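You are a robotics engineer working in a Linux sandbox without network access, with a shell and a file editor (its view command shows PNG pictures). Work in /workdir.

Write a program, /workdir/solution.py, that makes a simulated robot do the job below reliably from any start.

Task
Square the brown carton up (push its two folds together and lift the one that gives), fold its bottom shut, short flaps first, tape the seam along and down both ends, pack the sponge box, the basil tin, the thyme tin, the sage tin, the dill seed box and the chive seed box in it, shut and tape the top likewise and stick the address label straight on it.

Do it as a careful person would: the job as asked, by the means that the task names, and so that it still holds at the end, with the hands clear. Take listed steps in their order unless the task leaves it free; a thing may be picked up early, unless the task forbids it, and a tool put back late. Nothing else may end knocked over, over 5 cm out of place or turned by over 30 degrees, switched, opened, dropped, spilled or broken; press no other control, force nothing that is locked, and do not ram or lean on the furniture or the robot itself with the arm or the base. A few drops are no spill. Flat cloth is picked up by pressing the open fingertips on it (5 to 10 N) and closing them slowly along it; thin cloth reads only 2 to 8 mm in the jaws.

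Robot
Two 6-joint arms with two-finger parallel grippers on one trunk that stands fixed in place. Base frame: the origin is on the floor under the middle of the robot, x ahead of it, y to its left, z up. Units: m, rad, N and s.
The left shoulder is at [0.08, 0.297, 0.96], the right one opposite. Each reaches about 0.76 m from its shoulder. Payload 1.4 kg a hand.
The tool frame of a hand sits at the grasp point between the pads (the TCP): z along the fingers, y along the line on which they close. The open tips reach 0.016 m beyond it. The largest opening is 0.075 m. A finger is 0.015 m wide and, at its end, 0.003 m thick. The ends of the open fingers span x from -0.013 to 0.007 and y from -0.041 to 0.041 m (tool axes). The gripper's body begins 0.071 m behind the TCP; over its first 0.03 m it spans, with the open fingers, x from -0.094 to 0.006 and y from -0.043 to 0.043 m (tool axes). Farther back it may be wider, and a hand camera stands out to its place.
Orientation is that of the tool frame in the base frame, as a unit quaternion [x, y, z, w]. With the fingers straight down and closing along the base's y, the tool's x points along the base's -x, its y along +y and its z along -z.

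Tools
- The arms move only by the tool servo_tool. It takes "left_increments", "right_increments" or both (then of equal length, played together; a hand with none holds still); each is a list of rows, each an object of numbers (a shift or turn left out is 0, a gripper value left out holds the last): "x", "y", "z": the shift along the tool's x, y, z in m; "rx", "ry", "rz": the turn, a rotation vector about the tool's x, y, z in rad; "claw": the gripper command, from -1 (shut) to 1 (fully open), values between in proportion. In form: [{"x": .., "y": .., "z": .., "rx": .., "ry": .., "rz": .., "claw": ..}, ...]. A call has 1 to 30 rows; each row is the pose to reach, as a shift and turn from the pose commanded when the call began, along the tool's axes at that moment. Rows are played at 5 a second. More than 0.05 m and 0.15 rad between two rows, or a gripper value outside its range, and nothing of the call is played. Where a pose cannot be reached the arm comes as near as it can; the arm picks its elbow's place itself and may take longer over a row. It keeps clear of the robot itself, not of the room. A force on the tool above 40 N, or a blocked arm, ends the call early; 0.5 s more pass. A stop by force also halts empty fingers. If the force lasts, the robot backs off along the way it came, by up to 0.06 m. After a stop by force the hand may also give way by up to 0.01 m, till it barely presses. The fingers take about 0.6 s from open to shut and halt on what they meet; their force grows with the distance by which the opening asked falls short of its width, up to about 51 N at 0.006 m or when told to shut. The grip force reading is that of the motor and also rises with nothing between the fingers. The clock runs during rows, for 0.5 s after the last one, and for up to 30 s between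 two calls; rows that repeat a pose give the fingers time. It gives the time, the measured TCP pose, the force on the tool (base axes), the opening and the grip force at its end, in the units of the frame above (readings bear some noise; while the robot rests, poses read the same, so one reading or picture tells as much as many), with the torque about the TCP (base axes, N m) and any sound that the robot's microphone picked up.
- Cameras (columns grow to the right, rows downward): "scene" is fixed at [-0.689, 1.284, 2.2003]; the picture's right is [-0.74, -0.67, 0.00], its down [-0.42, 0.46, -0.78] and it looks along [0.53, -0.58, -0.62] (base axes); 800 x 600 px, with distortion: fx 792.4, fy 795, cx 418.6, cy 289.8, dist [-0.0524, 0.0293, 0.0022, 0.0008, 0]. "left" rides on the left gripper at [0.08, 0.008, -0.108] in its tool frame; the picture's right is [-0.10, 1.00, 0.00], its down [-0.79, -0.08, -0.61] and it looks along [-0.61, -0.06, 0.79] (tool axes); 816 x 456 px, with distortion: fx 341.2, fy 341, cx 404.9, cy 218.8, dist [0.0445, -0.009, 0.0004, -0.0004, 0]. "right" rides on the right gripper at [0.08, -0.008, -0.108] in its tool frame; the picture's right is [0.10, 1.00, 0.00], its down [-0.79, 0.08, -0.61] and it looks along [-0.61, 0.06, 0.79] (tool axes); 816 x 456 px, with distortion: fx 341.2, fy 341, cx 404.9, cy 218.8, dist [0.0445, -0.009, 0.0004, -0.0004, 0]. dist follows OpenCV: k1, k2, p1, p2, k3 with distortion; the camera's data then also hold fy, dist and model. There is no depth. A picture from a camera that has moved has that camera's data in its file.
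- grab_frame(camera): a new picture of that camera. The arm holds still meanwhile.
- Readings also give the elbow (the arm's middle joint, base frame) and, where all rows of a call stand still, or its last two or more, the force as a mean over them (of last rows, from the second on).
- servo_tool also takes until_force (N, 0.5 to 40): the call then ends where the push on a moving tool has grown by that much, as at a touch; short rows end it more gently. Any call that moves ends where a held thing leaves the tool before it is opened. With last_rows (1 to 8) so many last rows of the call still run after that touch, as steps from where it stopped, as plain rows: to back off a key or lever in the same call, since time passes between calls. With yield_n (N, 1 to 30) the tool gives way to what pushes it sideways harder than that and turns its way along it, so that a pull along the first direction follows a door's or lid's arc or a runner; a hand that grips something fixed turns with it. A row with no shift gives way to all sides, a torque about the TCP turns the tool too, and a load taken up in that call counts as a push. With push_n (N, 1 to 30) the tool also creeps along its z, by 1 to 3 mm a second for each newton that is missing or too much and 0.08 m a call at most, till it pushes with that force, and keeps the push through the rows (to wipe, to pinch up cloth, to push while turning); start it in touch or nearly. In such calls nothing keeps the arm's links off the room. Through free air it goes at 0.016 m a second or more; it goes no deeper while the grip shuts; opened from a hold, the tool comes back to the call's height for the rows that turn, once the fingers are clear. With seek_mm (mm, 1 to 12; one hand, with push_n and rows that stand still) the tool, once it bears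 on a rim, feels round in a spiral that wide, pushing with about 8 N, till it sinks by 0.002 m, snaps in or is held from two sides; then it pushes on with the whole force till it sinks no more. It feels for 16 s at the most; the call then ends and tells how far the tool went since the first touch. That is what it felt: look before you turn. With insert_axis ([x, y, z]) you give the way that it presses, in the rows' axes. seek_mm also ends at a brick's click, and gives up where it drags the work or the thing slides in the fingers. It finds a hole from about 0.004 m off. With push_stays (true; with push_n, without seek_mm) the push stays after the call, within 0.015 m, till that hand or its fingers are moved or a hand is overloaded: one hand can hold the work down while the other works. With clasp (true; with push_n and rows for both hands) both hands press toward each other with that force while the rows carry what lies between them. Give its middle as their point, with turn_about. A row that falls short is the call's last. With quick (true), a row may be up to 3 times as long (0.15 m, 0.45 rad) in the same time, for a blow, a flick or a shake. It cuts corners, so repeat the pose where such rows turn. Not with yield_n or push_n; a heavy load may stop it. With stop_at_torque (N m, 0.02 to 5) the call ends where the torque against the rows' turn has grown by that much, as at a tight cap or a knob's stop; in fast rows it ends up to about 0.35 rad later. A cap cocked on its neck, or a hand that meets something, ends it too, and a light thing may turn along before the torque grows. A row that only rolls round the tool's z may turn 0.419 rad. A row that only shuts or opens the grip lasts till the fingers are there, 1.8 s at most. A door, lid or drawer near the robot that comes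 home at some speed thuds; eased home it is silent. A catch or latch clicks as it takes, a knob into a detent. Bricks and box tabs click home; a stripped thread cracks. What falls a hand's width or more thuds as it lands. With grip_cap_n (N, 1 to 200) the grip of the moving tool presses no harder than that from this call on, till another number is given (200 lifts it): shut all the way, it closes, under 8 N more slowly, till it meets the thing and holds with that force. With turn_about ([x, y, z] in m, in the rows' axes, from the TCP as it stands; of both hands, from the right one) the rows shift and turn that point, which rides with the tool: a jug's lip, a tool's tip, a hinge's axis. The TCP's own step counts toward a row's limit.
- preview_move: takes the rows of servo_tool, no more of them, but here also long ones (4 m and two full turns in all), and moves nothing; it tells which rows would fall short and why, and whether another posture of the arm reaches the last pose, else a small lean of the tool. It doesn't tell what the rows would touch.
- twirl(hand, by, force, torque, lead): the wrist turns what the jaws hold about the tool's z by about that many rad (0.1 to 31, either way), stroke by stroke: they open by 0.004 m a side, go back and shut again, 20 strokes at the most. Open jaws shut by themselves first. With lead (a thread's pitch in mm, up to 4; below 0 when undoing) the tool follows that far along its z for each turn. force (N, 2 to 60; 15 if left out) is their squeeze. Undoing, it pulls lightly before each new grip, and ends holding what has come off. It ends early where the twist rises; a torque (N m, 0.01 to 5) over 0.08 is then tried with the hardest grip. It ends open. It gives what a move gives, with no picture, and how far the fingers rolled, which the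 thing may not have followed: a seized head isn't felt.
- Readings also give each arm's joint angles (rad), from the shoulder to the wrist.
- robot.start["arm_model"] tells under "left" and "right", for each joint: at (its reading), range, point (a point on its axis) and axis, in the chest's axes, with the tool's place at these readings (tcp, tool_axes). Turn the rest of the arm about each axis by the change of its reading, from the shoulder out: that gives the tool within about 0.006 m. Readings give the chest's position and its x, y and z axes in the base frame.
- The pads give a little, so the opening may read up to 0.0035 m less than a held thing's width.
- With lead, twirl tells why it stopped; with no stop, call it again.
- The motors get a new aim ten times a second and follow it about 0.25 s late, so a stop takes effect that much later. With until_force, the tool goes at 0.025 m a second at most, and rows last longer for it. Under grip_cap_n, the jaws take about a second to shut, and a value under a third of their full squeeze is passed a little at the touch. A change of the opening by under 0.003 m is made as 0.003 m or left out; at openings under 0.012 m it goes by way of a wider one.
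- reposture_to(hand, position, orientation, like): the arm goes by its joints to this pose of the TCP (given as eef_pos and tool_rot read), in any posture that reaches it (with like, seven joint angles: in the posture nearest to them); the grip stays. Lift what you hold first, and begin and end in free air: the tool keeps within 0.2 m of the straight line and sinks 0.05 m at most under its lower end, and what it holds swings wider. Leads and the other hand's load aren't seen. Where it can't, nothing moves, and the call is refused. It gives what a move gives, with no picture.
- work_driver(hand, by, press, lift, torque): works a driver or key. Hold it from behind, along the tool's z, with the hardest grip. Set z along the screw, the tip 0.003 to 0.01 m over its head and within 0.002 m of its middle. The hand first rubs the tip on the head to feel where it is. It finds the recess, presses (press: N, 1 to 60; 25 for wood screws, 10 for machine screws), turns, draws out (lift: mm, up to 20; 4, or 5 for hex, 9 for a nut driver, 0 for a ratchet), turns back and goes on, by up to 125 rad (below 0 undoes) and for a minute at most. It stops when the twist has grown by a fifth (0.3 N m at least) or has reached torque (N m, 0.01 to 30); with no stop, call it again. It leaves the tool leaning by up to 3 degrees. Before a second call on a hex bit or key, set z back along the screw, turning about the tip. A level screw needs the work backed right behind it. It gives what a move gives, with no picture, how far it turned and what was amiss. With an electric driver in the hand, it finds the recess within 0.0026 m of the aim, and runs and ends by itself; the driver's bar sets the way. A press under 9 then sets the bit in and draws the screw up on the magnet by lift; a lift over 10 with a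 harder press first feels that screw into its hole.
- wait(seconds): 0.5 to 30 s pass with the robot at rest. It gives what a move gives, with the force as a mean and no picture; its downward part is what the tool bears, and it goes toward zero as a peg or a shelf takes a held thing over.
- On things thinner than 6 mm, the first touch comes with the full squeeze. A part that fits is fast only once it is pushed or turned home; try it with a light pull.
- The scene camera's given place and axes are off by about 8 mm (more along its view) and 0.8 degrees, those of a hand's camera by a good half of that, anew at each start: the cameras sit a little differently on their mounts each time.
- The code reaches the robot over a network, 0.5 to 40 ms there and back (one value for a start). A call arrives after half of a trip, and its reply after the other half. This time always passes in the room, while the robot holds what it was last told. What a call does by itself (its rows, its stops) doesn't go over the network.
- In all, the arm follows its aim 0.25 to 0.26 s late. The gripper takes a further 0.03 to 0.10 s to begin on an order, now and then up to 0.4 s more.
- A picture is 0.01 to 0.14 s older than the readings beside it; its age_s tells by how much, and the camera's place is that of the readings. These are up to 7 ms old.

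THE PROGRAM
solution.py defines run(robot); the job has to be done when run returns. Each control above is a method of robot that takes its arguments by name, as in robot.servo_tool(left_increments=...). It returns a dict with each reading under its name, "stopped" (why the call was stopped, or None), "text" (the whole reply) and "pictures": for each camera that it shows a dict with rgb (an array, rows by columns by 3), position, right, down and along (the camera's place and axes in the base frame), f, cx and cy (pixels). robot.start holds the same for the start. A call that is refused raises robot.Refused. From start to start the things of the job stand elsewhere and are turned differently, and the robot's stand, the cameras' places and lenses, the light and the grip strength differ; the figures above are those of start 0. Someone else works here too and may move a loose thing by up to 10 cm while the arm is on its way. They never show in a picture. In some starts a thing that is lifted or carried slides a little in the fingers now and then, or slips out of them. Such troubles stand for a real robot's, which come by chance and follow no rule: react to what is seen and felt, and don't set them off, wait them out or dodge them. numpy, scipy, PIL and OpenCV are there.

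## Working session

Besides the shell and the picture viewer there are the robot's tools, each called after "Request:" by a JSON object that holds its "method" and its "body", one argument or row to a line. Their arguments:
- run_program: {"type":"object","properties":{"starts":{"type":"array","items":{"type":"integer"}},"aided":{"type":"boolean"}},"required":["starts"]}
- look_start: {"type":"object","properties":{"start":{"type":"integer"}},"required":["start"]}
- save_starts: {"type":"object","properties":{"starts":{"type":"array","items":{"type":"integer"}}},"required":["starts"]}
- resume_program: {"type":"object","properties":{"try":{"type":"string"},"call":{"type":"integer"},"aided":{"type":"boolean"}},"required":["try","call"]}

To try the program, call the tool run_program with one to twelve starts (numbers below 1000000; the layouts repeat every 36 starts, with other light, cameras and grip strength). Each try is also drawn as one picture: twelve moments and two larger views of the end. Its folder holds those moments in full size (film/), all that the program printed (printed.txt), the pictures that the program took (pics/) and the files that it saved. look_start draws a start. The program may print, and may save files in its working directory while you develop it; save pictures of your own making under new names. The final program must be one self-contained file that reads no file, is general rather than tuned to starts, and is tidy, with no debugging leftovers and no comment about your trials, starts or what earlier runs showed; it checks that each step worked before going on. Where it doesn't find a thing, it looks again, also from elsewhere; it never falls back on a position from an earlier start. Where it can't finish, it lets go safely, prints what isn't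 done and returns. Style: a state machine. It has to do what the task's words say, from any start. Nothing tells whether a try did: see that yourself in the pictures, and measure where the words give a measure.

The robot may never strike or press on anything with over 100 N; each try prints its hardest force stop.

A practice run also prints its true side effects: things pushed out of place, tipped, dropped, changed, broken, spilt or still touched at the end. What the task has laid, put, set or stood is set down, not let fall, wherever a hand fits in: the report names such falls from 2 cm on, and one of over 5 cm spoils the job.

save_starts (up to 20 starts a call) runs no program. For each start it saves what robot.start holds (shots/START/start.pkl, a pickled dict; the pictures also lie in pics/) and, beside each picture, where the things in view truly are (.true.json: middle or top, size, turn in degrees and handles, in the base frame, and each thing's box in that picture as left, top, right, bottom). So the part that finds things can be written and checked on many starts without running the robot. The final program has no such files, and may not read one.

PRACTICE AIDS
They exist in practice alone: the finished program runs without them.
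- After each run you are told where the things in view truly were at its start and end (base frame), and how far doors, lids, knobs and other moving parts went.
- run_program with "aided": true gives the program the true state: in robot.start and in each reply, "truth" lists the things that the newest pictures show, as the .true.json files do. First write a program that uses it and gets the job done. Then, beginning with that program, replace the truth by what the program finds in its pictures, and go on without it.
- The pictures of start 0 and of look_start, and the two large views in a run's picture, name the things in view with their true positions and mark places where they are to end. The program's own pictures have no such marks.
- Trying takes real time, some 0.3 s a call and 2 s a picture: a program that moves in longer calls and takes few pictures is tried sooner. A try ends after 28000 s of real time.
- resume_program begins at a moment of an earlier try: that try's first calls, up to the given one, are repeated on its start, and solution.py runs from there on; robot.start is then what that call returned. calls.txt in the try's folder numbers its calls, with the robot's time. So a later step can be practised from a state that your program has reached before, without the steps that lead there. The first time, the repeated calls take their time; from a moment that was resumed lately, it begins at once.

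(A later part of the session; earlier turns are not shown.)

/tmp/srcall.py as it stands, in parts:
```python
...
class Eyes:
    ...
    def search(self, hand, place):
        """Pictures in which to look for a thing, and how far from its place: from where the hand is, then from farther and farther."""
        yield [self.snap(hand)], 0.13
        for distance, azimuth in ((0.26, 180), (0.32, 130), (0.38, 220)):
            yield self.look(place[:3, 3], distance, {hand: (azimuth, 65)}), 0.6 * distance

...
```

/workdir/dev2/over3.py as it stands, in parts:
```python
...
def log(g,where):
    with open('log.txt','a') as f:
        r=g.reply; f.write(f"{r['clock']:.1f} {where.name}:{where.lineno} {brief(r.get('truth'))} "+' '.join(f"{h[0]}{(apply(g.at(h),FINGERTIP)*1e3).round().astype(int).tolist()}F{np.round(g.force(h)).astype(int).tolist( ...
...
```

```bash
cd /workdir; cat > dev2/an.py <<'EOF'
import sys,re,glob
for run in sys.argv[1:]:
  for f in sorted(glob.glob(f'/workdir/runs/{run}*/log.txt')):
    print('==',f.split('/')[-2]); seq=[]; sh={}
    for l in open(f):
        t=l.split()[0].split('.')[0]
        if 'STOP' in l or 'out of reach,' in l: print('  ',t,l.split()[1],re.sub(r' \(the readings.*|approached as far as the arm can|: the force on the tool passed its limit at','',re.search(r'(STOP|out of reach).*',l).group(0))[:130])
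        if ' # ' not in l: continue
        l=l.strip(); w=l.split(); kind=w[2]
        if kind=='STATE': seq.append(w[3]+w[4]); continue
        if kind=='TROUBLE': print('  ',l); continue
        n=int(w[3][1:]); s=float(w[5]); sh.setdefault(kind,[]).append(s)
        get=lambda key:(lambda m:[int(x) for x in m.group(1).split(',')] if m else [0,0,0])(re.search(key+r' \[([-\d, ]+)\]',l))
        e,mv=get('ERR'),get('(?:moved|vs guess)'); odd=max(map(abs,e[:2]))>6 or (e[2:] or [0])[0]**2>9 or max(map(abs,mv[:2]))>25 or abs(mv[2])>12 or 'TROUBLE' in l or 'bare True' in l
        odd|=kind in ('gun','ware') and n>1 or kind in('carton','ends') and n>2
        if kind in ('hold','hanging'): print('  ',t,kind,s,' '.join(w[8:]))
        elif kind=='ends' and not odd: print('  ',t,'ends',l[l.index('bare'):].replace(' ','').replace('0.','.'))
        elif odd: print('  ',t,re.sub(r'cpu \d+ |dz -?\d+ |share ','',' '.join(w[2:])).replace('. ',' ').replace('  ',' ')[:170])
    print('  ',' '.join(s for s in seq if s[-1] not in '01'),'| min share',{k:min(v) for k,v in sh.items() if k not in('confirm','survey','hold','hanging')})
EOF
python3 dev2/an.py 099
```

```text
== 099_start1
   371 fold_flap:2029 out of reach, : row 1 (row 1: the arm would meet the robot's body; short by 0.003 m and 0.122 rad)
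   371.5 # TROUBLE a pose was out of reach
   555 hold 0.63 [-4.4 -4. -0.2 0.2]
   708 ends bareFalse[[.36,.39,.33,.32,.27],[.76,.75,.79,.78,.86]]
   1011 ware n1 0.60 sage tin moved [-69, 10, 0] ERR [0, 6] 0
   1057 ware n1 0.42 dill seed box moved [-12, 33, -1] ERR [-12, 35] 1
   1060 ware n1 0.45 dill seed box moved [27, -85, 0] ERR [16, -51] 0
   1067 ware n1 0.48 dill seed box moved [-16, 49, 1] ERR [-1, -1] 1
   1264 carton n4 0.39 UPRIGHT [ 0.293 -0.148] yaw 46 open 87 [-2 1 -1 4.] vs guess [-73, 0, 25] ERR [-4, -2, 0] 88 [-1 1 -2 1.]
   1501 hold 0.51 [-3.4 -4.2 -0.6 -0.5]
   1648 ends bareFalse[[.02,.11,.18,.19,.58],[.87,.87,.82,.81,.77]]
   1661 gun n1 0.61 moved [3, 0, 0] ERR [7, 0, 0]
   1712 hanging 0.66 [ 4.8 1.1 0.3 4.2 46.8]
   fold_long2 | min share {'carton': 0.39, 'gun': 0.54, 'ends': 0.58, 'wares': 0.66, 'ware': 0.42, 'label': 0.81}
== 099_start4
   192 carton n2 0.60 TUBE [0.427 0.112] yaw 16 open 2 [-0 -0 -0 0.] vs guess [-1, 0, 0] ERR [-7, 3, 0] 2 [0 0 0 0.]
   296 carton n2 0.39 BOTTOM_UP [ 0.4 -0.048] yaw 8 open 70 [-1 2 8 0.] vs guess [27, 38, -2] ERR [-3, 0, -2] 68 [ 1 0 0 -0.]
   344 carton n2 0.55 BOTTOM_UP [ 0.431 -0.076] yaw 41 open 79 [1 4 1 0.] vs guess [27, -32, 34] ERR [-1, 2, -1] 78 [-1 1 -1 -0.]
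   596 hold 0.55 [-3.9 -1.1 0.3 -0.7]
   746 ends bareFalse[[.47,.57,.5,.41,.33],[.01,.31,.81,.75,.74]]
   1050 ware n1 0.55 sage tin moved [1, 0, 0] ERR [1, 7] 0
   1052 ware n1 0.56 sage tin moved [0, 0, 0] ERR [1, 7] 0
   1157 ware n1 0.56 chive seed box moved [-2, 0, 0] ERR [-8, 0] -0
   1449 hold 0.54 [-3.6 -3.2 -0.4 0. ]
   1602 ends bareFalse[[.21,.17,.21,.05,.07],[-.01,.15,.86,.82,.86]]
   1667 hanging 0.63 [ 5.7 -0.2 0.6 5.3 47.3]
    | min share {'carton': 0.39, 'gun': 0.59, 'ends': 0.55, 'wares': 0.54, 'ware': 0.48, 'label': 0.79}
== 099_start6
   293 carton n6 0.58 TUBE [0.436 0.129] yaw 2 open 19 [-0 -0 -0 0.] vs guess [8, 123, -1] ERR [-1, 1, 0] 18 [0 0 0 0.]
   523 put_gun:2055 STOP stopped in row 3 (right hand) 46 N
   523.1 # TROUBLE a hand met something
   528 put_gun:2055 STOP stopped in row 5 (right hand) 45 N
   533 put_gun:2055 STOP stopped in row 5 (right hand) 48 N
   539 put_gun:2055 STOP stopped in row 5 (right hand) 50 N
   square2 | min share {'carton': 0.41, 'gun': 0.55}
== 099_start8
   546 hold 0.49 [-3.4 -4.2 -0.6 0.6]
   705 ends bareFalse[[.32,.33,.27,.23,.2],[.75,.67,.74,.74,.82]]
   1393 look:1315 out of reach, : row 18 (row 18: the arm would meet the robot's body; short by 0.004 m and 0.105 rad)
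   1393 carton n0 0.50 TROUBLE
   1393.2 # TROUBLE a pose was out of reach
   1394 back_off:535 out of reach, : row 1 (row 1: the arm would meet the robot's body; short by 0.016 m and 0.07 rad)
   1396 back_off:535 out of reach, : row 1 (row 1: the arm would meet the robot's body; short by 0.024 m and 0.052 rad)
   1397 back_off:535 out of reach, : row 1 (row 1: the arm would meet the robot's body; short by 0.008 m and 0.017 rad)
   1400 look:1315 out of reach, : row 2 (row 2: the arm would meet the robot's body; short by 0.001 m and 0.14 rad)
   1400 carton n0 0.50 TROUBLE
   1403 back_off:535 out of reach, : row 1 (row 1: the arm would meet the robot's body; short by 0.033 m and 0.052 rad)
   1406 look:1315 out of reach, : row 2 (row 2: the arm would meet the robot's body; short by 0.004 m and 0.105 rad)
   1406 carton n0 0.50 TROUBLE
   1410 look:1315 out of reach, : row 2 (row 2: the arm would meet the robot's body; short by 0.004 m and 0.122 rad)
   1410 carton n0 0.50 TROUBLE
   1412 take_gun:2043 out of reach, : row 2 (row 2: the arm would meet the robot's body; short by 0.014 m and 0.087 rad)
    | min share {'carton': 0.41, 'gun': 0.47, 'ends': 0.55, 'wares': 0.4, 'ware': 0.46}
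```

```bash
cd /workdir; wc -l src/*.py; cat dev2/mk3.sh
```

```text
   137 src/a_geometry.py
   142 src/b_arms.py
   258 src/c_rig.py
   210 src/d_sight.py
   167 src/e_things.py
   358 src/e_zmodels.py
   213 src/f_eyes.py
   185 src/g_touches.py
   660 src/h_job.py
  2330 total
#!/bin/bash
cd /workdir; cat src/[a-z]_*.py dev2/over3.py "$@" > solution.py
```

```bash
cd /workdir; cat src/h_job.py
```

```text
# ------------------------------------------------------------------ the job

MOST_ATTEMPTS = 7


class State(Enum):
    SURVEY = 'find the things'
    SQUARE = 'square the carton up'
    STAND = 'stand it bottom up'
    FOLD_SHORT = 'fold the short flaps'
    FOLD_LONG = 'fold the long flaps'
    TAPE = 'tape the seam'
    CHECK_TAPE = 'see that the tape runs down both ends'
    TURN = 'turn the carton upright'
    PACK = 'pack the goods'
    RETURN_GUN = 'put the tape gun back'
    LABEL = 'stick the label on'
    DONE = 'done'


class Job:
    """Each state looks at the work and, unless it finds its step done, acts and comes round to look again."""

    def __init__(self, rig, bench, eyes):
        self.rig, self.bench, self.eyes = rig, bench, eyes
        self.state, self.attempt = State.SURVEY, 0
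        self.hold = self.in_hand = None
        self.packed, self.strips, self.tape_lacking = [], Counter(), False
        self.squeeze, self.fold_height, self.spreads = 17, -0.0005, 0

    def carry_out(self):
        """Go from state to state until the job is done or a step has failed too often."""
        visits = Counter()
        while self.state is not State.DONE:
            step = self.state, self.bench.carton and self.bench.carton.lie, len(self.packed)
            self.attempt = visits[step]
            visits[step] += 1
            if self.attempt > MOST_ATTEMPTS:
                return
            try:
                self.state = getattr(self, self.state.name.lower())()
            except Trouble as trouble:
                print(f'Trying to {self.state.value}: {trouble}.')
                if not self.recover(trouble):
                    return

    def recover(self, trouble):
        """Come clear after a step that failed, lay down what is still held, and look at what became of the carton."""
        rig = self.rig
        for _ in range(3):
            try:
                if isinstance(trouble, Slipped):
                    self.let_go()
                for hand in HANDS:
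                    rig.back_off(hand)
                if self.hold is not None:
                    self.park_gun()
                if self.in_hand:
                    self.put_back()
                if self.bench.carton:
                    self.eyes.find_carton()
                return True
            except Trouble as again:
                trouble = again
        return False

    def let_go(self):
        """What has slipped from a hand lies under it."""
        if self.hold is not None:
            self.release_gun(under(self.rig.at(RIGHT) @ inv(self.hold), GUN_HEIGHT))
        if self.in_hand:
            ware, grasp = self.in_hand
            self.release_ware(under(self.rig.at(LEFT) @ inv(grasp), self.bench.wares[ware.name][2, 3]))

    def leave(self):
        """Leave the tape gun in its place and the hands clear."""
        with contextlib.suppress(Trouble):
            if self.bench.gun is not None:
                self.return_gun()
        for hand in HANDS:
            with contextlib.suppress(Trouble):
                self.rig.travel(hand, REST[hand])

    def survey(self):
        self.eyes.survey(aside=15 * self.attempt * (-1) ** self.attempt)
        return State.SQUARE

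    # ---- helpers

    def commands(self, frame, touches):
        return {hand: self.rig.poised(hand, frame @ T, frame[:3, :3] @ force) for hand, (T, force) in touches.items()}

    def work(self, frame, *touches, **options):
        self.rig.move(*(self.commands(frame, touch) for touch in touches), **options)

    def reach(self, frame, touches, opening=0.0):
        """Bring the hands through free air to these touches, and make sure that the carton is still there."""
        for hand, T in self.commands(frame, touches).items():
            self.rig.travel(hand, T, opening)
        self.eyes.confirm_carton(touches)

    def room(self, hand, poses, ignore, enough=0.015):
        """How freely a hand can take these poses, up to what is enough."""
        joints = [inverse(hand, T) for T in poses]
        return min(min(enough, enough * margin / 0.15, self.rig.clearance(hand, q, 0.04, ignore)) for q, margin in joints)

    def parking(self):
        """The gun turned on its board so that the right hand can take it either way round."""
        def parked(back, turn):
            return self.bench.station @ pose((-back, 0.015, 0), Rz(rad(turn))) @ pose((-0.04, -0.012, 0))

        def worth(way):
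            rooms = [self.room(RIGHT, [parked(*way) @ hold], ('gun', 'board', 'table', 'carton'), 0.03)
                     for hold in (TAPING_HOLD, *CARRYING_HOLDS)]
            return min(rooms[0], max(rooms[1:])) - 0.03 * abs(way[0] - 0.12) - 1e-4 * abs(way[1] - 60)

        return parked(*max(grid((0.12, 0.105, 0.09, 0.075), (50, 60, 70, 80)), key=worth))

    def expect(self, **changes):
        self.bench.set_carton(replace(self.bench.carton, **changes))

    def attempting(self, **changes):
        """The carton is about to be changed so, unless the step fails."""
        self.bench.set_carton(replace(self.bench.carton, **changes), self.bench.carton)

    def site(self, carton, yaws, touches, held=(), beyond=0.0):
        """The best place for a carton, turned by one of the yaws, for these touches, with the gun held so and room beyond it."""
        rig, yaws = self.rig, rad(yaws)
        height = 0 if carton.lie is Lie.TUBE else carton.crease[2, 3] - TABLE
        low, high = carton.bounds[0], carton.bounds[1] + X * beyond
        outline = balls(np.unique(np.r_[grid(np.linspace(low[0], high[0], 7), (low[1], high[1]), (0.004, high[2])),
                                        grid((low[0], high[0]), np.linspace(low[1], high[1], 9), (0.004, high[2]))], axis=0))
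        poses = [(hand, raised(T, height), NO_LOAD, len(touch) > 1 and hand == [*touch][-1])
                 for touch in touches for hand, (T, _) in touch.items()]
        poses += [(RIGHT, raised(G, height) @ TAPING_HOLD, carried(inv(TAPING_HOLD), GUN_SHAPE), True) for G in held]
        things = rig.around(('carton', 'table'))
        others = rig.around(('carton', 'table', 'gun')) if held else things
        things = things + list(gun_boxes(self.parking).values())

        def worth(place):
            ring = carried(place, outline)
            rooms = [rig.gaps(ring, things).min(), self.bench.on_the_table(ring) + 0.05]
            if min(rooms) < 0.002:
                return min(rooms) - 1
            arms = {}
            for hand, T, load, paired in poses:
                q, margin = inverse(hand, place @ T)
                if margin < -0.4:
                    return margin
                arms[hand] = rig.shape(hand, q, 0.0)
                rooms += [0.1 * margin, rig.gaps(np.r_[arms[hand], carried(place @ T, load)], others).min()]
                if paired:
                    rooms.append(between(arms[LEFT], arms[RIGHT]) - 0.008 * (not held))
            rooms = np.minimum(rooms, 0.02)
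            return rooms.min() + rooms.mean() - 0.01 * norm(apart(place, carton.place) * vec(1, 0.1))

        if min(yaws) - 0.1 < yaw_of(carton.place) < max(yaws) + 0.1:
            staying = worth(carton.place) + 0.008
        else:
            staying = -np.inf
        if staying > 0.04:
            return carton.place
        places = grid(np.arange(0.32, 0.58, 0.03), np.arange(-0.18, 0.23, 0.03), yaws)
        x, y, yaw = max(places, key=lambda place: worth(standing_at(*place)))
        best = max((standing_at(x + dx, y + dy, yaw) for dx, dy in grid(*[(-0.012, 0, 0.012)] * 2)), key=worth)
        return carton.place if staying >= worth(best) else best

    def shove(self, goal):
        """Slide the standing carton between the fingertips to another place; false if it is there already."""
        carton = self.bench.carton
        if goal is carton.place:
            return False
        start, end = carton.crease, replace(carton, place=goal).crease
        self.reach(start, at_ends(0.025, height=0.005))
        self.work(start, at_ends(force=3), speed=0.04, dwell=1)
        self.attempting(place=goal)
        self.rig.move(*(self.commands(blend(start, end, t), at_ends(force=3)) for t in np.linspace(0, 1, 7)[1:]),
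                      speed=0.05, turn=0.25, dwell=2)
        self.work(end, at_ends(0.025, height=0.005), speed=0.05)
        return True

    def settle(self, yaws, touches, **needs):
        """Bring the standing carton to where these touches can be made; gives the frame of its upper crease."""
        if self.shove(self.site(self.bench.carton, yaws, touches, **needs)):
            self.eyes.find_carton()
        return self.bench.carton.crease

    def come_over(self, hand, place, grasp_at, find, heights, opening):
        """Bring a hand down over a thing by steps, following it if it is moved; gives the thing's place and the grasp."""
        for _ in range(5):
            grasp = grasp_at(place)
            for height in heights:
                hover = raised(place @ grasp, height)
                if height == heights[0]:
                    self.rig.travel(hand, hover, opening, dwell=1)
                else:
                    self.rig.follow(hand, hover, speed=0.06, dwell=1)
                place = find()
                if any(vec(*apart(self.rig.aim[hand], raised(place @ grasp, height))) > (0.015, 0.2)):
                    break
            else:
                return place, grasp
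        raise Trouble('the hand did not come over what it is to take')

    # ---- squaring and standing up

    def square(self):
        tube = self.eyes.find_carton()
        if tube.opening > rad(72):
            return State.STAND
        if tube.opening < rad(10):
            self.drag(self.site(tube, (-10, 0, 10), SQUARING))
        self.open_up(self.bench.carton)
        return State.SQUARE

    def drag(self, goal):
        start = self.bench.carton.place
        if goal is start:
            return
        self.reach(start, on_flat(0.04))
        self.work(start, on_flat(0.006), on_flat(0, 5), speed=0.06, dwell=2)
        self.attempting(place=goal)
        self.rig.move(*(self.commands(blend(start, goal, t), on_flat(0, 5)) for t in (0.33, 0.67, 1)),
                      speed=0.04, turn=0.2, dwell=2)
        self.work(goal, on_flat(0.04))
        self.eyes.find_carton()

    def feel_table(self, C, hands):
        """How much higher than reckoned each of these hands finds the table, beside the flat carton's folds."""
        touches = {hand: at_folds(0, gap=0.012)[hand][0] for hand in hands}
        self.work(C, {hand: (raised(T, -apply(T, FINGERTIP)[2] - 0.003), -3 * Z) for hand, T in touches.items()}, speed=0.04, dwell=2)
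        return Counter({hand: self.rig.tip(hand)[2] - TABLE - 0.0007 for hand in hands})

    def open_up(self, tube):
        """Push the folds together, then lay the tube over the other way so that it springs back to square."""
        rig, C, start = self.rig, tube.place, tube.opening * (tube.opening > rad(10))
        goal = self.site(replace(tube, place=C @ pose(-0.12 * Y), opening=rad(150)), (-10, 0, 10), SQUARED)
        self.reach(C, at_folds(start, gap=0.012, height=0.05))
        table = self.feel_table(C, [LEFT] if start else HANDS)
        table[RIGHT] += self.fold_height

        def folds(angle, force=0.0, gap=0.0, height=0.0):
            return {hand: (raised(T, table[hand]), push) for hand, (T, push) in at_folds(angle, force, gap, height).items()}

        self.work(C, folds(start, gap=0.012, height=0.002), folds(start, gap=0.002, height=0.001), speed=0.04, dwell=1)
        self.work(C, folds(start, gap=-0.003, height=0.0005), folds(start, 3, -0.003), folds(start, 5), speed=0.025, dwell=1)
        table[RIGHT] += 0.8 * (apply(C @ folds(start)[RIGHT][0], FINGERTIP) - rig.tip(RIGHT))[2]
        self.work(C, folds(start, 5), folds(start, 8), speed=0.025, dwell=1)
        if not start:
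            self.break_open(C, folds)
        self.bench.set_carton(replace(tube, place=goal, opening=rad(85)), replace(tube, opening=rad(30)), tube)
        easing = ((35, 14, 0), (45, 10, 0), (55, 7, 0.15), (65, 5, 0.4), (75, 3, 1))
        rig.move(*(self.commands(blend(C, goal, part), folds(rad(angle), force, height=0.0015))
                   for angle, force, part in easing if rad(angle) > start), speed=0.04, turn=0.3, dwell=2)
        goal = goal @ pose(Y * np.clip(apply(inv(goal), rig.tip(LEFT))[1] - 0.112, 0, 0.02))

        def over(angle, inward=0.0, down=0.0, gap=0.0):
            return {RIGHT: (at_folds(rad(angle), gap=gap, height=1.5 * gap - 0.002)[RIGHT][0], vec(0, inward, -down))}

        self.work(goal, over(88, 3, 3), over(88, 3, 10), speed=0.04, dwell=1)
        self.work(goal, *({LEFT: at_folds(0, gap=gap, height=height)[LEFT]} for gap, height in ((0.04, 0.04), (0.12, 0.12), (0.24, 0.2))))
        self.work(goal, over(100, 2, 9), over(112, 1, 7), over(125, 0, 5), over(140, 0, 4), over(150, 0, 3), speed=0.05, dwell=10)
        self.work(goal, *(over(angle, gap=0.003) for angle in (135, 120, 105, 90, 75)), over(75, gap=0.03), speed=0.06)

    def break_open(self, C, folds):
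        """Squeeze the flat carton and lift one fold; if it gives, the fingertips come a little nearer to each other."""
        def span():
            return norm(self.rig.tip(LEFT) - self.rig.tip(RIGHT))

        self.work(C, folds(rad(2.5), 12), folds(rad(3.5), 15), folds(rad(6), self.squeeze), speed=0.03, dwell=3)
        flat = span()
        if flat > 0.335:
            self.work(C, *(folds(rad(angle), self.squeeze) for angle in (11, 18)), folds(rad(26), 17), speed=0.04, dwell=2)
        if not 0.004 < flat - span() < 0.03:
            self.work(C, folds(rad(8), 11), folds(rad(3), 6), folds(0), at_folds(0, gap=0.012, height=0.01), speed=0.04)
            if flat > 0.335:
                self.squeeze, self.fold_height = min(self.squeeze + 3, 26), self.fold_height + 0.0005
            else:
                self.fold_height -= 0.001
            raise Trouble('the folds did not give')

    def stand(self):
        rig, carton = self.rig, self.bench.carton
        if carton.lie is Lie.BOTTOM_UP:
            return State.FOLD_SHORT
        lying = carton.place @ pose(-Y * 0.076 * np.cos(carton.opening))
        goal = self.site(replace(carton, lie=Lie.BOTTOM_UP), FOLDING_YAWS, FOLDING)

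        def worth(way):
            reach, tip, pinch, turn = flipping(*way, lying, goal)
            return self.room(way[0], reach + tip + turn, ('carton',)) - 0.01 * way[1]

        hand, slant = max(itertools.product(HANDS, rad((30, 45, 60))), key=worth)
        reach, tip, pinch, turn = flipping(hand, slant, lying, goal)
        rig.travel(OTHER[hand], REST[OTHER[hand]])
        rig.travel(hand, reach[0], 0.04)
        self.eyes.confirm_carton([hand])
        self.attempting(place=goal, lie=Lie.BOTTOM_UP)
        try:
            rig.follow(hand, reach[1], *tip, speed=0.05)
            rig.follow(hand, pinch, speed=0.03, opening={hand: 0}, dwell=3, grip_cap_n=200)
< truncated lines 303-356 >
...n_long_flap(hand, rad(angle), radius, -8 * Z if angle == 90 and pressed else push),
                    other: on_long_flap(other, rad(1.6 * push[0]) * (stop > 0), stop, push * X, gap=0.002 * (angle == 90))}

        self.reach(B, {other: on_long_flap(other, 0, max(stop, 0.01), gap=0.022), hand: on_long_flap(hand, 0, 0.061, gap=0.022)})
        self.work(B, {other: on_long_flap(other, 0, stop, gap=0.015)})
        self.work(B, *map(folding, (0, 6, 12, 20, 30, 45, 60, 75, 88, 90)), speed=0.04)
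        self.rig.wait(7)
        self.work(B, *({hand: folding(angle, False)[hand]} for angle in (80, 65, 50, 35, 20)),
                  {other: on_long_flap(other, 0, max(stop, 0.01), gap=0.022), hand: on_long_flap(hand, rad(15), 0.075, gap=0.02)}, speed=0.06)
        flaps = self.bench.carton.flaps.copy()
        flaps[2 if hand == RIGHT else 0] = rad(52)
        self.expect(flaps=flaps)

    # ---- taping

    def take_gun(self, hold):
        rig = self.rig
        G, _ = self.come_over(RIGHT, self.bench.gun, lambda place: hold, self.eyes.find_gun, (0.07, 0.045), 0.05)
        rig.follow(RIGHT, raised(G @ hold, 0.04), G @ hold, speed=0.05, dwell=1)
        rig.grip(RIGHT, 0)
        if abs(rig.width(RIGHT) - HANDLE_WIDTH) > 0.005:
            rig.grip(RIGHT, 0.05)
            raise Trouble('the hand missed the tape gun')
        self.hold, rig.loads[RIGHT] = hold, carried(inv(hold), GUN_SHAPE)
        self.bench.set_gun(None)
        return G

    def put_gun(self, G):
        rig, hold = self.rig, self.hold
        rig.follow(RIGHT, bearing(raised(G, 0.003), hold), speed=0.05)
        rig.follow(RIGHT, G @ hold, speed=0.03, dwell=1)
        self.release_gun(G)

    def release_gun(self, G):
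        self.hold, self.rig.loads[RIGHT] = None, NO_LOAD
        self.bench.set_gun(G)
        self.rig.grip(RIGHT, 0.05)
        self.rig.follow(RIGHT, raised(self.rig.aim[RIGHT], 0.07))
        self.eyes.find_gun()

    def park_gun(self):
        self.rig.travel(RIGHT, bearing(raised(self.parking, 0.05), self.hold), speed=0.15)
        self.put_gun(self.parking)

    def move_gun(self, goal):
        """Carry the gun low over its board to another place on it."""
        way = [raised(blend(self.bench.gun, goal, t), height) for t in (0, 0.5, 1) for height in (0, 0.04)]
        start = self.take_gun(max(CARRYING_HOLDS, key=lambda hold: self.room(RIGHT, [G @ hold for G in way], ('gun', 'board'))))
        self.rig.follow(RIGHT, *(bearing(raised(blend(start, goal, t), 0.03), self.hold) for t in np.linspace(0, 1, 5)), speed=0.07)
        self.put_gun(goal)

    def tape(self):
        rig, bench = self.rig, self.bench
        if bench.carton.shut and not self.tape_lacking:
            return State.CHECK_TAPE
        if any(vec(*apart(bench.gun, self.parking)) > (0.04, rad(20))):
            self.move_gun(self.parking)
        B = self.settle((48, 56, 64), [astride(), on_corner()], held=TAPING)
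        G = self.take_gun(TAPING_HOLD)
        rig.follow(RIGHT, bearing(raised(G, 0.06), self.hold), speed=0.08)
        rig.travel(RIGHT, bearing(B @ on_seam(-0.16, 0.03), self.hold), speed=0.15)
        self.reach(B, astride(0.09), 0.055)
        self.hold = self.eyes.find_hold(self.hold)
        rig.loads[RIGHT] = carried(inv(self.hold), GUN_SHAPE)
        self.strips[bench.carton.lie] += 1
        self.tape_lacking = False
        self.lay_tape(B)
        rig.travel(LEFT, REST[LEFT])
        self.park_gun()
        self.eyes.find_carton()
        return State.CHECK_TAPE

    def check_tape(self):
        lie = self.bench.carton.lie
        if not self.bench.carton.shut:
            return State.FOLD_LONG
        if lie is Lie.BOTTOM_UP:
            self.settle(TURNING_YAWS, TURNING, beyond=0.05)
        else:
            self.settle(LABELLING_YAWS, LABELLING)
        if self.eyes.sees_bare_end():
            self.tape_lacking = self.strips[lie] < 2
            if self.tape_lacking:
                return State.TAPE
            print('The tape may not run down both ends.')
        return State.TURN if lie is Lie.BOTTOM_UP else State.RETURN_GUN

    def lay_tape(self, B):
        """Roll the tape up one short wall, along the seam and down the other, then cut it."""
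        rig, lead = self.rig, np.zeros(3)

        def gun(along, height, lean=0, push=NO_FORCE):
            command = bearing(B @ on_seam(along, height, lean), self.hold, B[:3, :3] @ push)
            return {RIGHT: shifted(command, B[:3, :3] @ (lead * (push == 0)))}

        def roll(along, height, lean=0, push=NO_FORCE, speed=0.04, within=0.004):
            """The tape holds the soft arm back, so the command leads by as much as the roller is seen to lag."""
            for _ in range(4):
                rig.move(gun(along, height, lean, push), speed=speed, turn=0.3, dwell=1)
                miss = vec(0, along, height + 0.003) - apply(inv(B) @ rig.at(RIGHT) @ inv(self.hold), ROLLER)
                if push.any():
                    miss *= (push == 0) * (0, 1, 1)
                if norm(miss) < within:
                    return
                lead[:] = np.clip(lead + 0.8 * miss, -0.025, 0.025)

        def left(touch):
            return self.commands(B, touch)

        roll(-0.16, -0.055, speed=0.08)
        self.work(B, astride(0.06), astride(0.01), astride(force=-20 * Z), speed=0.05, dwell=2)
        self.expect(flaps=rad([90] * 4))
        rig.move(gun(-0.14, -0.06), gun(-0.125, -0.06, 0, 6.5 * Y) | left(astride(force=-20 * Z - 4 * Y)), speed=0.04, dwell=2)
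        roll(-0.125, -0.012, 0, 6.5 * Y, speed=0.03)
        rig.move(gun(-0.128, -0.006) | left(astride(force=-20 * Z)), speed=0.04)
        roll(-0.128, 0.017)
        roll(-0.104, 0.017)
        lead[2] = 0
        rig.move(gun(-0.102, 0.0115, 0, -7 * Z), speed=0.04, dwell=1)
        roll(-0.055, 0.0115, 0, -7 * Z, speed=0.03, within=0.01)
        self.work(B, astride(0.06), speed=0.06)
        rig.travel(LEFT, left(on_corner(0.025))[LEFT], 0)
        self.work(B, on_corner(force=2), on_corner(force=20), speed=0.06, dwell=2)
        rig.move(gun(0.03, 0.0115, 26, -7 * Z), speed=0.05, turn=0.3)
        roll(0.102, 0.0115, 52, -7 * Z, speed=0.05)
        rig.move(gun(0.108, 0.014, 52), speed=0.04)
        roll(0.135, 0.013, 52)
        rig.move(gun(0.148, -0.005, 52), gun(0.148, -0.025, 52), speed=0.04, dwell=1)
        roll(0.134, -0.028, 52)
        lead[1] = 0
        for height in -0.03, -0.06:
            rig.move(gun(0.125, height, 52, -5.5 * Y), speed=0.03, dwell=2)
        for lean in (40, 33):
            rig.move(gun(0.125, -0.06, lean, -5.5 * Y), speed=0.04, turn=0.25, dwell=2)
        lead[:] = 0
        rig.move(gun(0.135, -0.06, 36), gun(0.155, -0.04, 40), speed=0.05)
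        self.work(B, on_corner(force=2), speed=0.05, dwell=1)
        rig.move(gun(0.15, 0.035, 45) | left(on_corner(0.04)), gun(0.03, 0.045, 26), gun(-0.08, 0.05), speed=0.09)

    def return_gun(self):
        distance, angle = apart(self.bench.gun, self.bench.station)
        if distance < 0.02 and angle < rad(12):
            return State.LABEL
        self.move_gun(self.bench.station)
        return State.RETURN_GUN

    # ---- turning over and packing

    def turn(self):
        carton = self.bench.carton
        if carton.lie is Lie.UPRIGHT:
            return State.PACK
        if carton.lie is Lie.BOTTOM_UP:
            self.settle(TURNING_YAWS, TURNING, beyond=0.05)
            self.swing(FIRST_QUARTER, Lie.ON_SIDE)
        else:
            self.swing(SECOND_QUARTER, Lie.UPRIGHT)
        return State.TURN

    def swing(self, way, lie):
        """Lift the carton on an off-centre axle, so that it swings, and roll it on to a quarter turn."""
        carton, (start, top, *roll) = self.bench.carton, np.array(way)
        C = carton.place
        self.reach(C, on_axle(*start, gap=0.02))
        self.attempting(place=C @ pose(X * roll[-1][0]), lie=lie, flaps=np.zeros(4))
        self.work(C, on_axle(*start, force=8), speed=0.05, dwell=1)
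        self.work(C, *(on_axle(*start + (top - start) * t, force=8) for t in (0.35, 0.7, 1)), speed=0.04, turn=0.3, dwell=2)
        self.work(C, *(on_axle(*stop, force=8) for stop in roll), speed=0.04, dwell=2)
        self.work(C, on_axle(*roll[-1], gap=0.02), speed=0.05)
        self.eyes.find_carton()

    def pack(self):
        waiting = [ware for ware in WARES if ware not in self.packed]
        if not waiting:
            return State.FOLD_SHORT
        if not self.packed and self.bench.carton.flaps[::2].max() > rad(9):
            self.spread(self.settle(FOLDING_YAWS, FOLDING))
        if not self.packed or self.attempt:
            self.settle((-35, -20, -5), PACKING)
            self.rig.travel(RIGHT, REST[RIGHT])
            self.eyes.find_wares(waiting)
        self.pick(waiting[0])
        self.stow(*self.in_hand)
        self.eyes.find_carton()
        return State.PACK

    def pick(self, ware):
        """Take a ware by its top with the left hand."""
        rig, opening, ideal = self.rig, min(JAW, ware.size[1] + 0.022), packing_lean(ware.along)

        def grasp_at(place):
            def worth(way):
                q, margin = inverse(LEFT, place @ pose(R=Rz(way[0])) @ on_ware(ware, way[1]))
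                room = rig.clearance(LEFT, q, opening, ('table', 'tray', ware.name))
                return 3 * min(margin, 0.15) + 40 * min(room, 0.012) - 0.02 * abs(q[5]) - 0.3 * abs(way[1] - ideal)

            turn, lean = max(grid(rad(np.arange(0, 360, 45 if ware.round else 180)), ideal + rad((-25, -15, -8, 0, 8))), key=worth)
            return pose(R=Rz(turn)) @ on_ware(ware, lean)

        place, grasp = self.come_over(LEFT, self.bench.wares[ware.name], grasp_at, lambda: self.eyes.find_ware(ware), (0.06, 0.03), opening)
        T = place @ grasp
        rig.follow(LEFT, raised(T, 0.027), T, speed=0.05, dwell=1)
        rig.grip(LEFT, 0, force=15)
        if abs(rig.width(LEFT) - ware.size[1]) > 0.005:
            rig.grip(LEFT, opening)
            raise Trouble(f'the hand missed the {ware.name}')
        self.in_hand, rig.loads[LEFT] = (ware, grasp), balls(inv(grasp)[:3, 3], ware.size[2] / 2 + 0.005)
        self.bench.forget(ware.name)
        rig.follow(LEFT, raised(T, 0.06))

    def put_back(self):
        ware, grasp = self.in_hand
        place = self.bench.wares[ware.name]
        self.rig.travel(LEFT, raised(place @ grasp, 0.06))
        self.rig.follow(LEFT, raised(place @ grasp, 0.002), speed=0.05, dwell=1)
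        self.release_ware(place)

    def release_ware(self, place):
        ware, self.in_hand, self.rig.loads[LEFT] = self.in_hand[0], None, NO_LOAD
        self.bench.set_ware(ware, place)
        self.rig.grip(LEFT, min(JAW, ware.size[1] + 0.015))
        self.rig.follow(LEFT, raised(self.rig.aim[LEFT], 0.05))

    def stow(self, ware, grasp):
        rig, floor, lean = self.rig, raised(self.bench.carton.place, 0.008), np.arctan2(grasp[2, 0], -grasp[2, 2])
        boxes, held = shaft(floor) + rig.around(('carton', 'table')), inv(on_ware(ware, lean))

        def fitted(across, along, height, room, hold):
            T = floor @ in_carton(ware, lean, across, along, height)
            T = rig.eased(LEFT, T, held[:3, 3], boxes, ware.size[1] + 0.006, room, hold)
            thing = inv(floor) @ T @ held
            return raised(T, height + abs(thing[2, :3]) @ ware.size / 2 - thing[2, 3])

        over = 0.006 + max(other.base + other.size[2] for other in self.packed or [ware])
        way = [fitted(0, 0.023, height, 0.012, 0.3) for height in (0.19, 0.14, 0.11, over + 0.015)]
        down = [fitted(ware.across, ware.along, over, 0.005, 1), fitted(ware.across, ware.along, ware.base + 0.003, 0.005, 2)]
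        rig.travel(LEFT, way[0])
        try:
            rig.follow(LEFT, *way[1:], speed=0.08)
            rig.follow(LEFT, *down, speed=0.04, dwell=1)
            self.count_packed()
            rig.grip(LEFT, ware.size[1] + 0.008)
            rig.follow(LEFT, raised(down[-1], max(0.03, over - ware.base)), way[-1], speed=0.05)
            if ware is WARES[0]:
                rig.grip(LEFT, 0)
                rig.follow(LEFT, *(rig.eased(LEFT, floor @ T, FINGERTIP, boxes, 0.0, 0.005, 2) for T in MAKING_ROOM), speed=0.04)
        except Slipped:
            self.count_packed()
        finally:
            rig.follow(LEFT, *(T for T in way[2:0:-1] if T[2, 3] > rig.aim[LEFT][2, 3]), way[0])

    def count_packed(self):
        self.packed.append(self.in_hand[0])
        self.in_hand, self.rig.loads[LEFT] = None, NO_LOAD

    # ---- labelling

    def label(self):
        rig = self.rig
        if self.eyes.sees_label_on_carton():
            return State.DONE
        self.settle(LABELLING_YAWS, LABELLING)
        L = self.eyes.find_label()
        rig.travel(RIGHT, L @ on_label(-0.03, 0.06), 0.024)
        rig.follow(RIGHT, L @ on_label(-0.03, 0.004), L @ on_label(), speed=0.04, dwell=1)
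        rig.follow(RIGHT, L @ on_label(0.003, 0.009), speed=0.02, dwell=2, opening={RIGHT: 0.01})
        rig.follow(RIGHT, L @ on_label(0.005, 0.012), speed=0.02, dwell=1)
        rig.grip(RIGHT, 0, force=20)
        rig.follow(RIGHT, L @ on_label(0.008, 0.035), L @ on_label(0.02, 0.07), L @ on_label(0.02, 0.15), speed=0.04)
        self.lay_label()
        self.eyes.find_carton()
        return State.LABEL

    def lay_label(self):
        """Set the hanging end down, lay the rest after it, and hold it down while the jaws let go."""
        rig = self.rig
        with contextlib.suppress(Trouble):
            self.reach(self.bench.carton.crease, smoothing(0.13, 0.06))
        B = self.bench.carton.crease
        rig.follow(RIGHT, B @ unrolling(52, 0.065), speed=0.1)
        rig.follow(RIGHT, B @ unrolling(52, 0.035), speed=0.06, dwell=3)
        B = B @ self.eyes.find_hanging_label(B)
        rig.follow(RIGHT, B @ unrolling(52, 0.02), *(B @ unrolling(slope) for slope in (52, 42, 30, 20, 10, 2)), speed=0.035, dwell=1)
        self.dab(B, np.linspace(0.048, -0.005, 5))
        rig.follow(RIGHT, B @ unrolling(2, 0.004), opening={RIGHT: 0.01}, dwell=3)
        rig.follow(RIGHT, B @ pose(-0.04 * Y) @ unrolling(2, 0.004), speed=0.03)
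        rig.follow(RIGHT, B @ pose(-0.1 * Y) @ unrolling(2, 0.04))
        self.dab(B, np.linspace(-0.005, -0.05, 5))
        self.work(B, smoothing(-0.05, 0.05), speed=0.06)

    def dab(self, B, places):
        """Press the label down at these places along it; a stroke would drag the carton."""
        for before, along in zip(np.r_[places[0], places], places):
            self.work(B, smoothing(before, 0.008), smoothing(along, 0.008), smoothing(along, force=3.5), speed=0.06, dwell=2)


def run(robot):
    rig = Rig(robot)
    bench = Bench(rig)
    job = Job(rig, bench, Eyes(rig, bench))
    job.carry_out()
    job.leave()
    if job.state is not State.DONE:
        left_out = ', '.join(ware.name for ware in WARES if ware not in job.packed) or 'nothing'
        print(f'Not done: {job.state.value}, and all that follows it. Not packed: {left_out}.')
```

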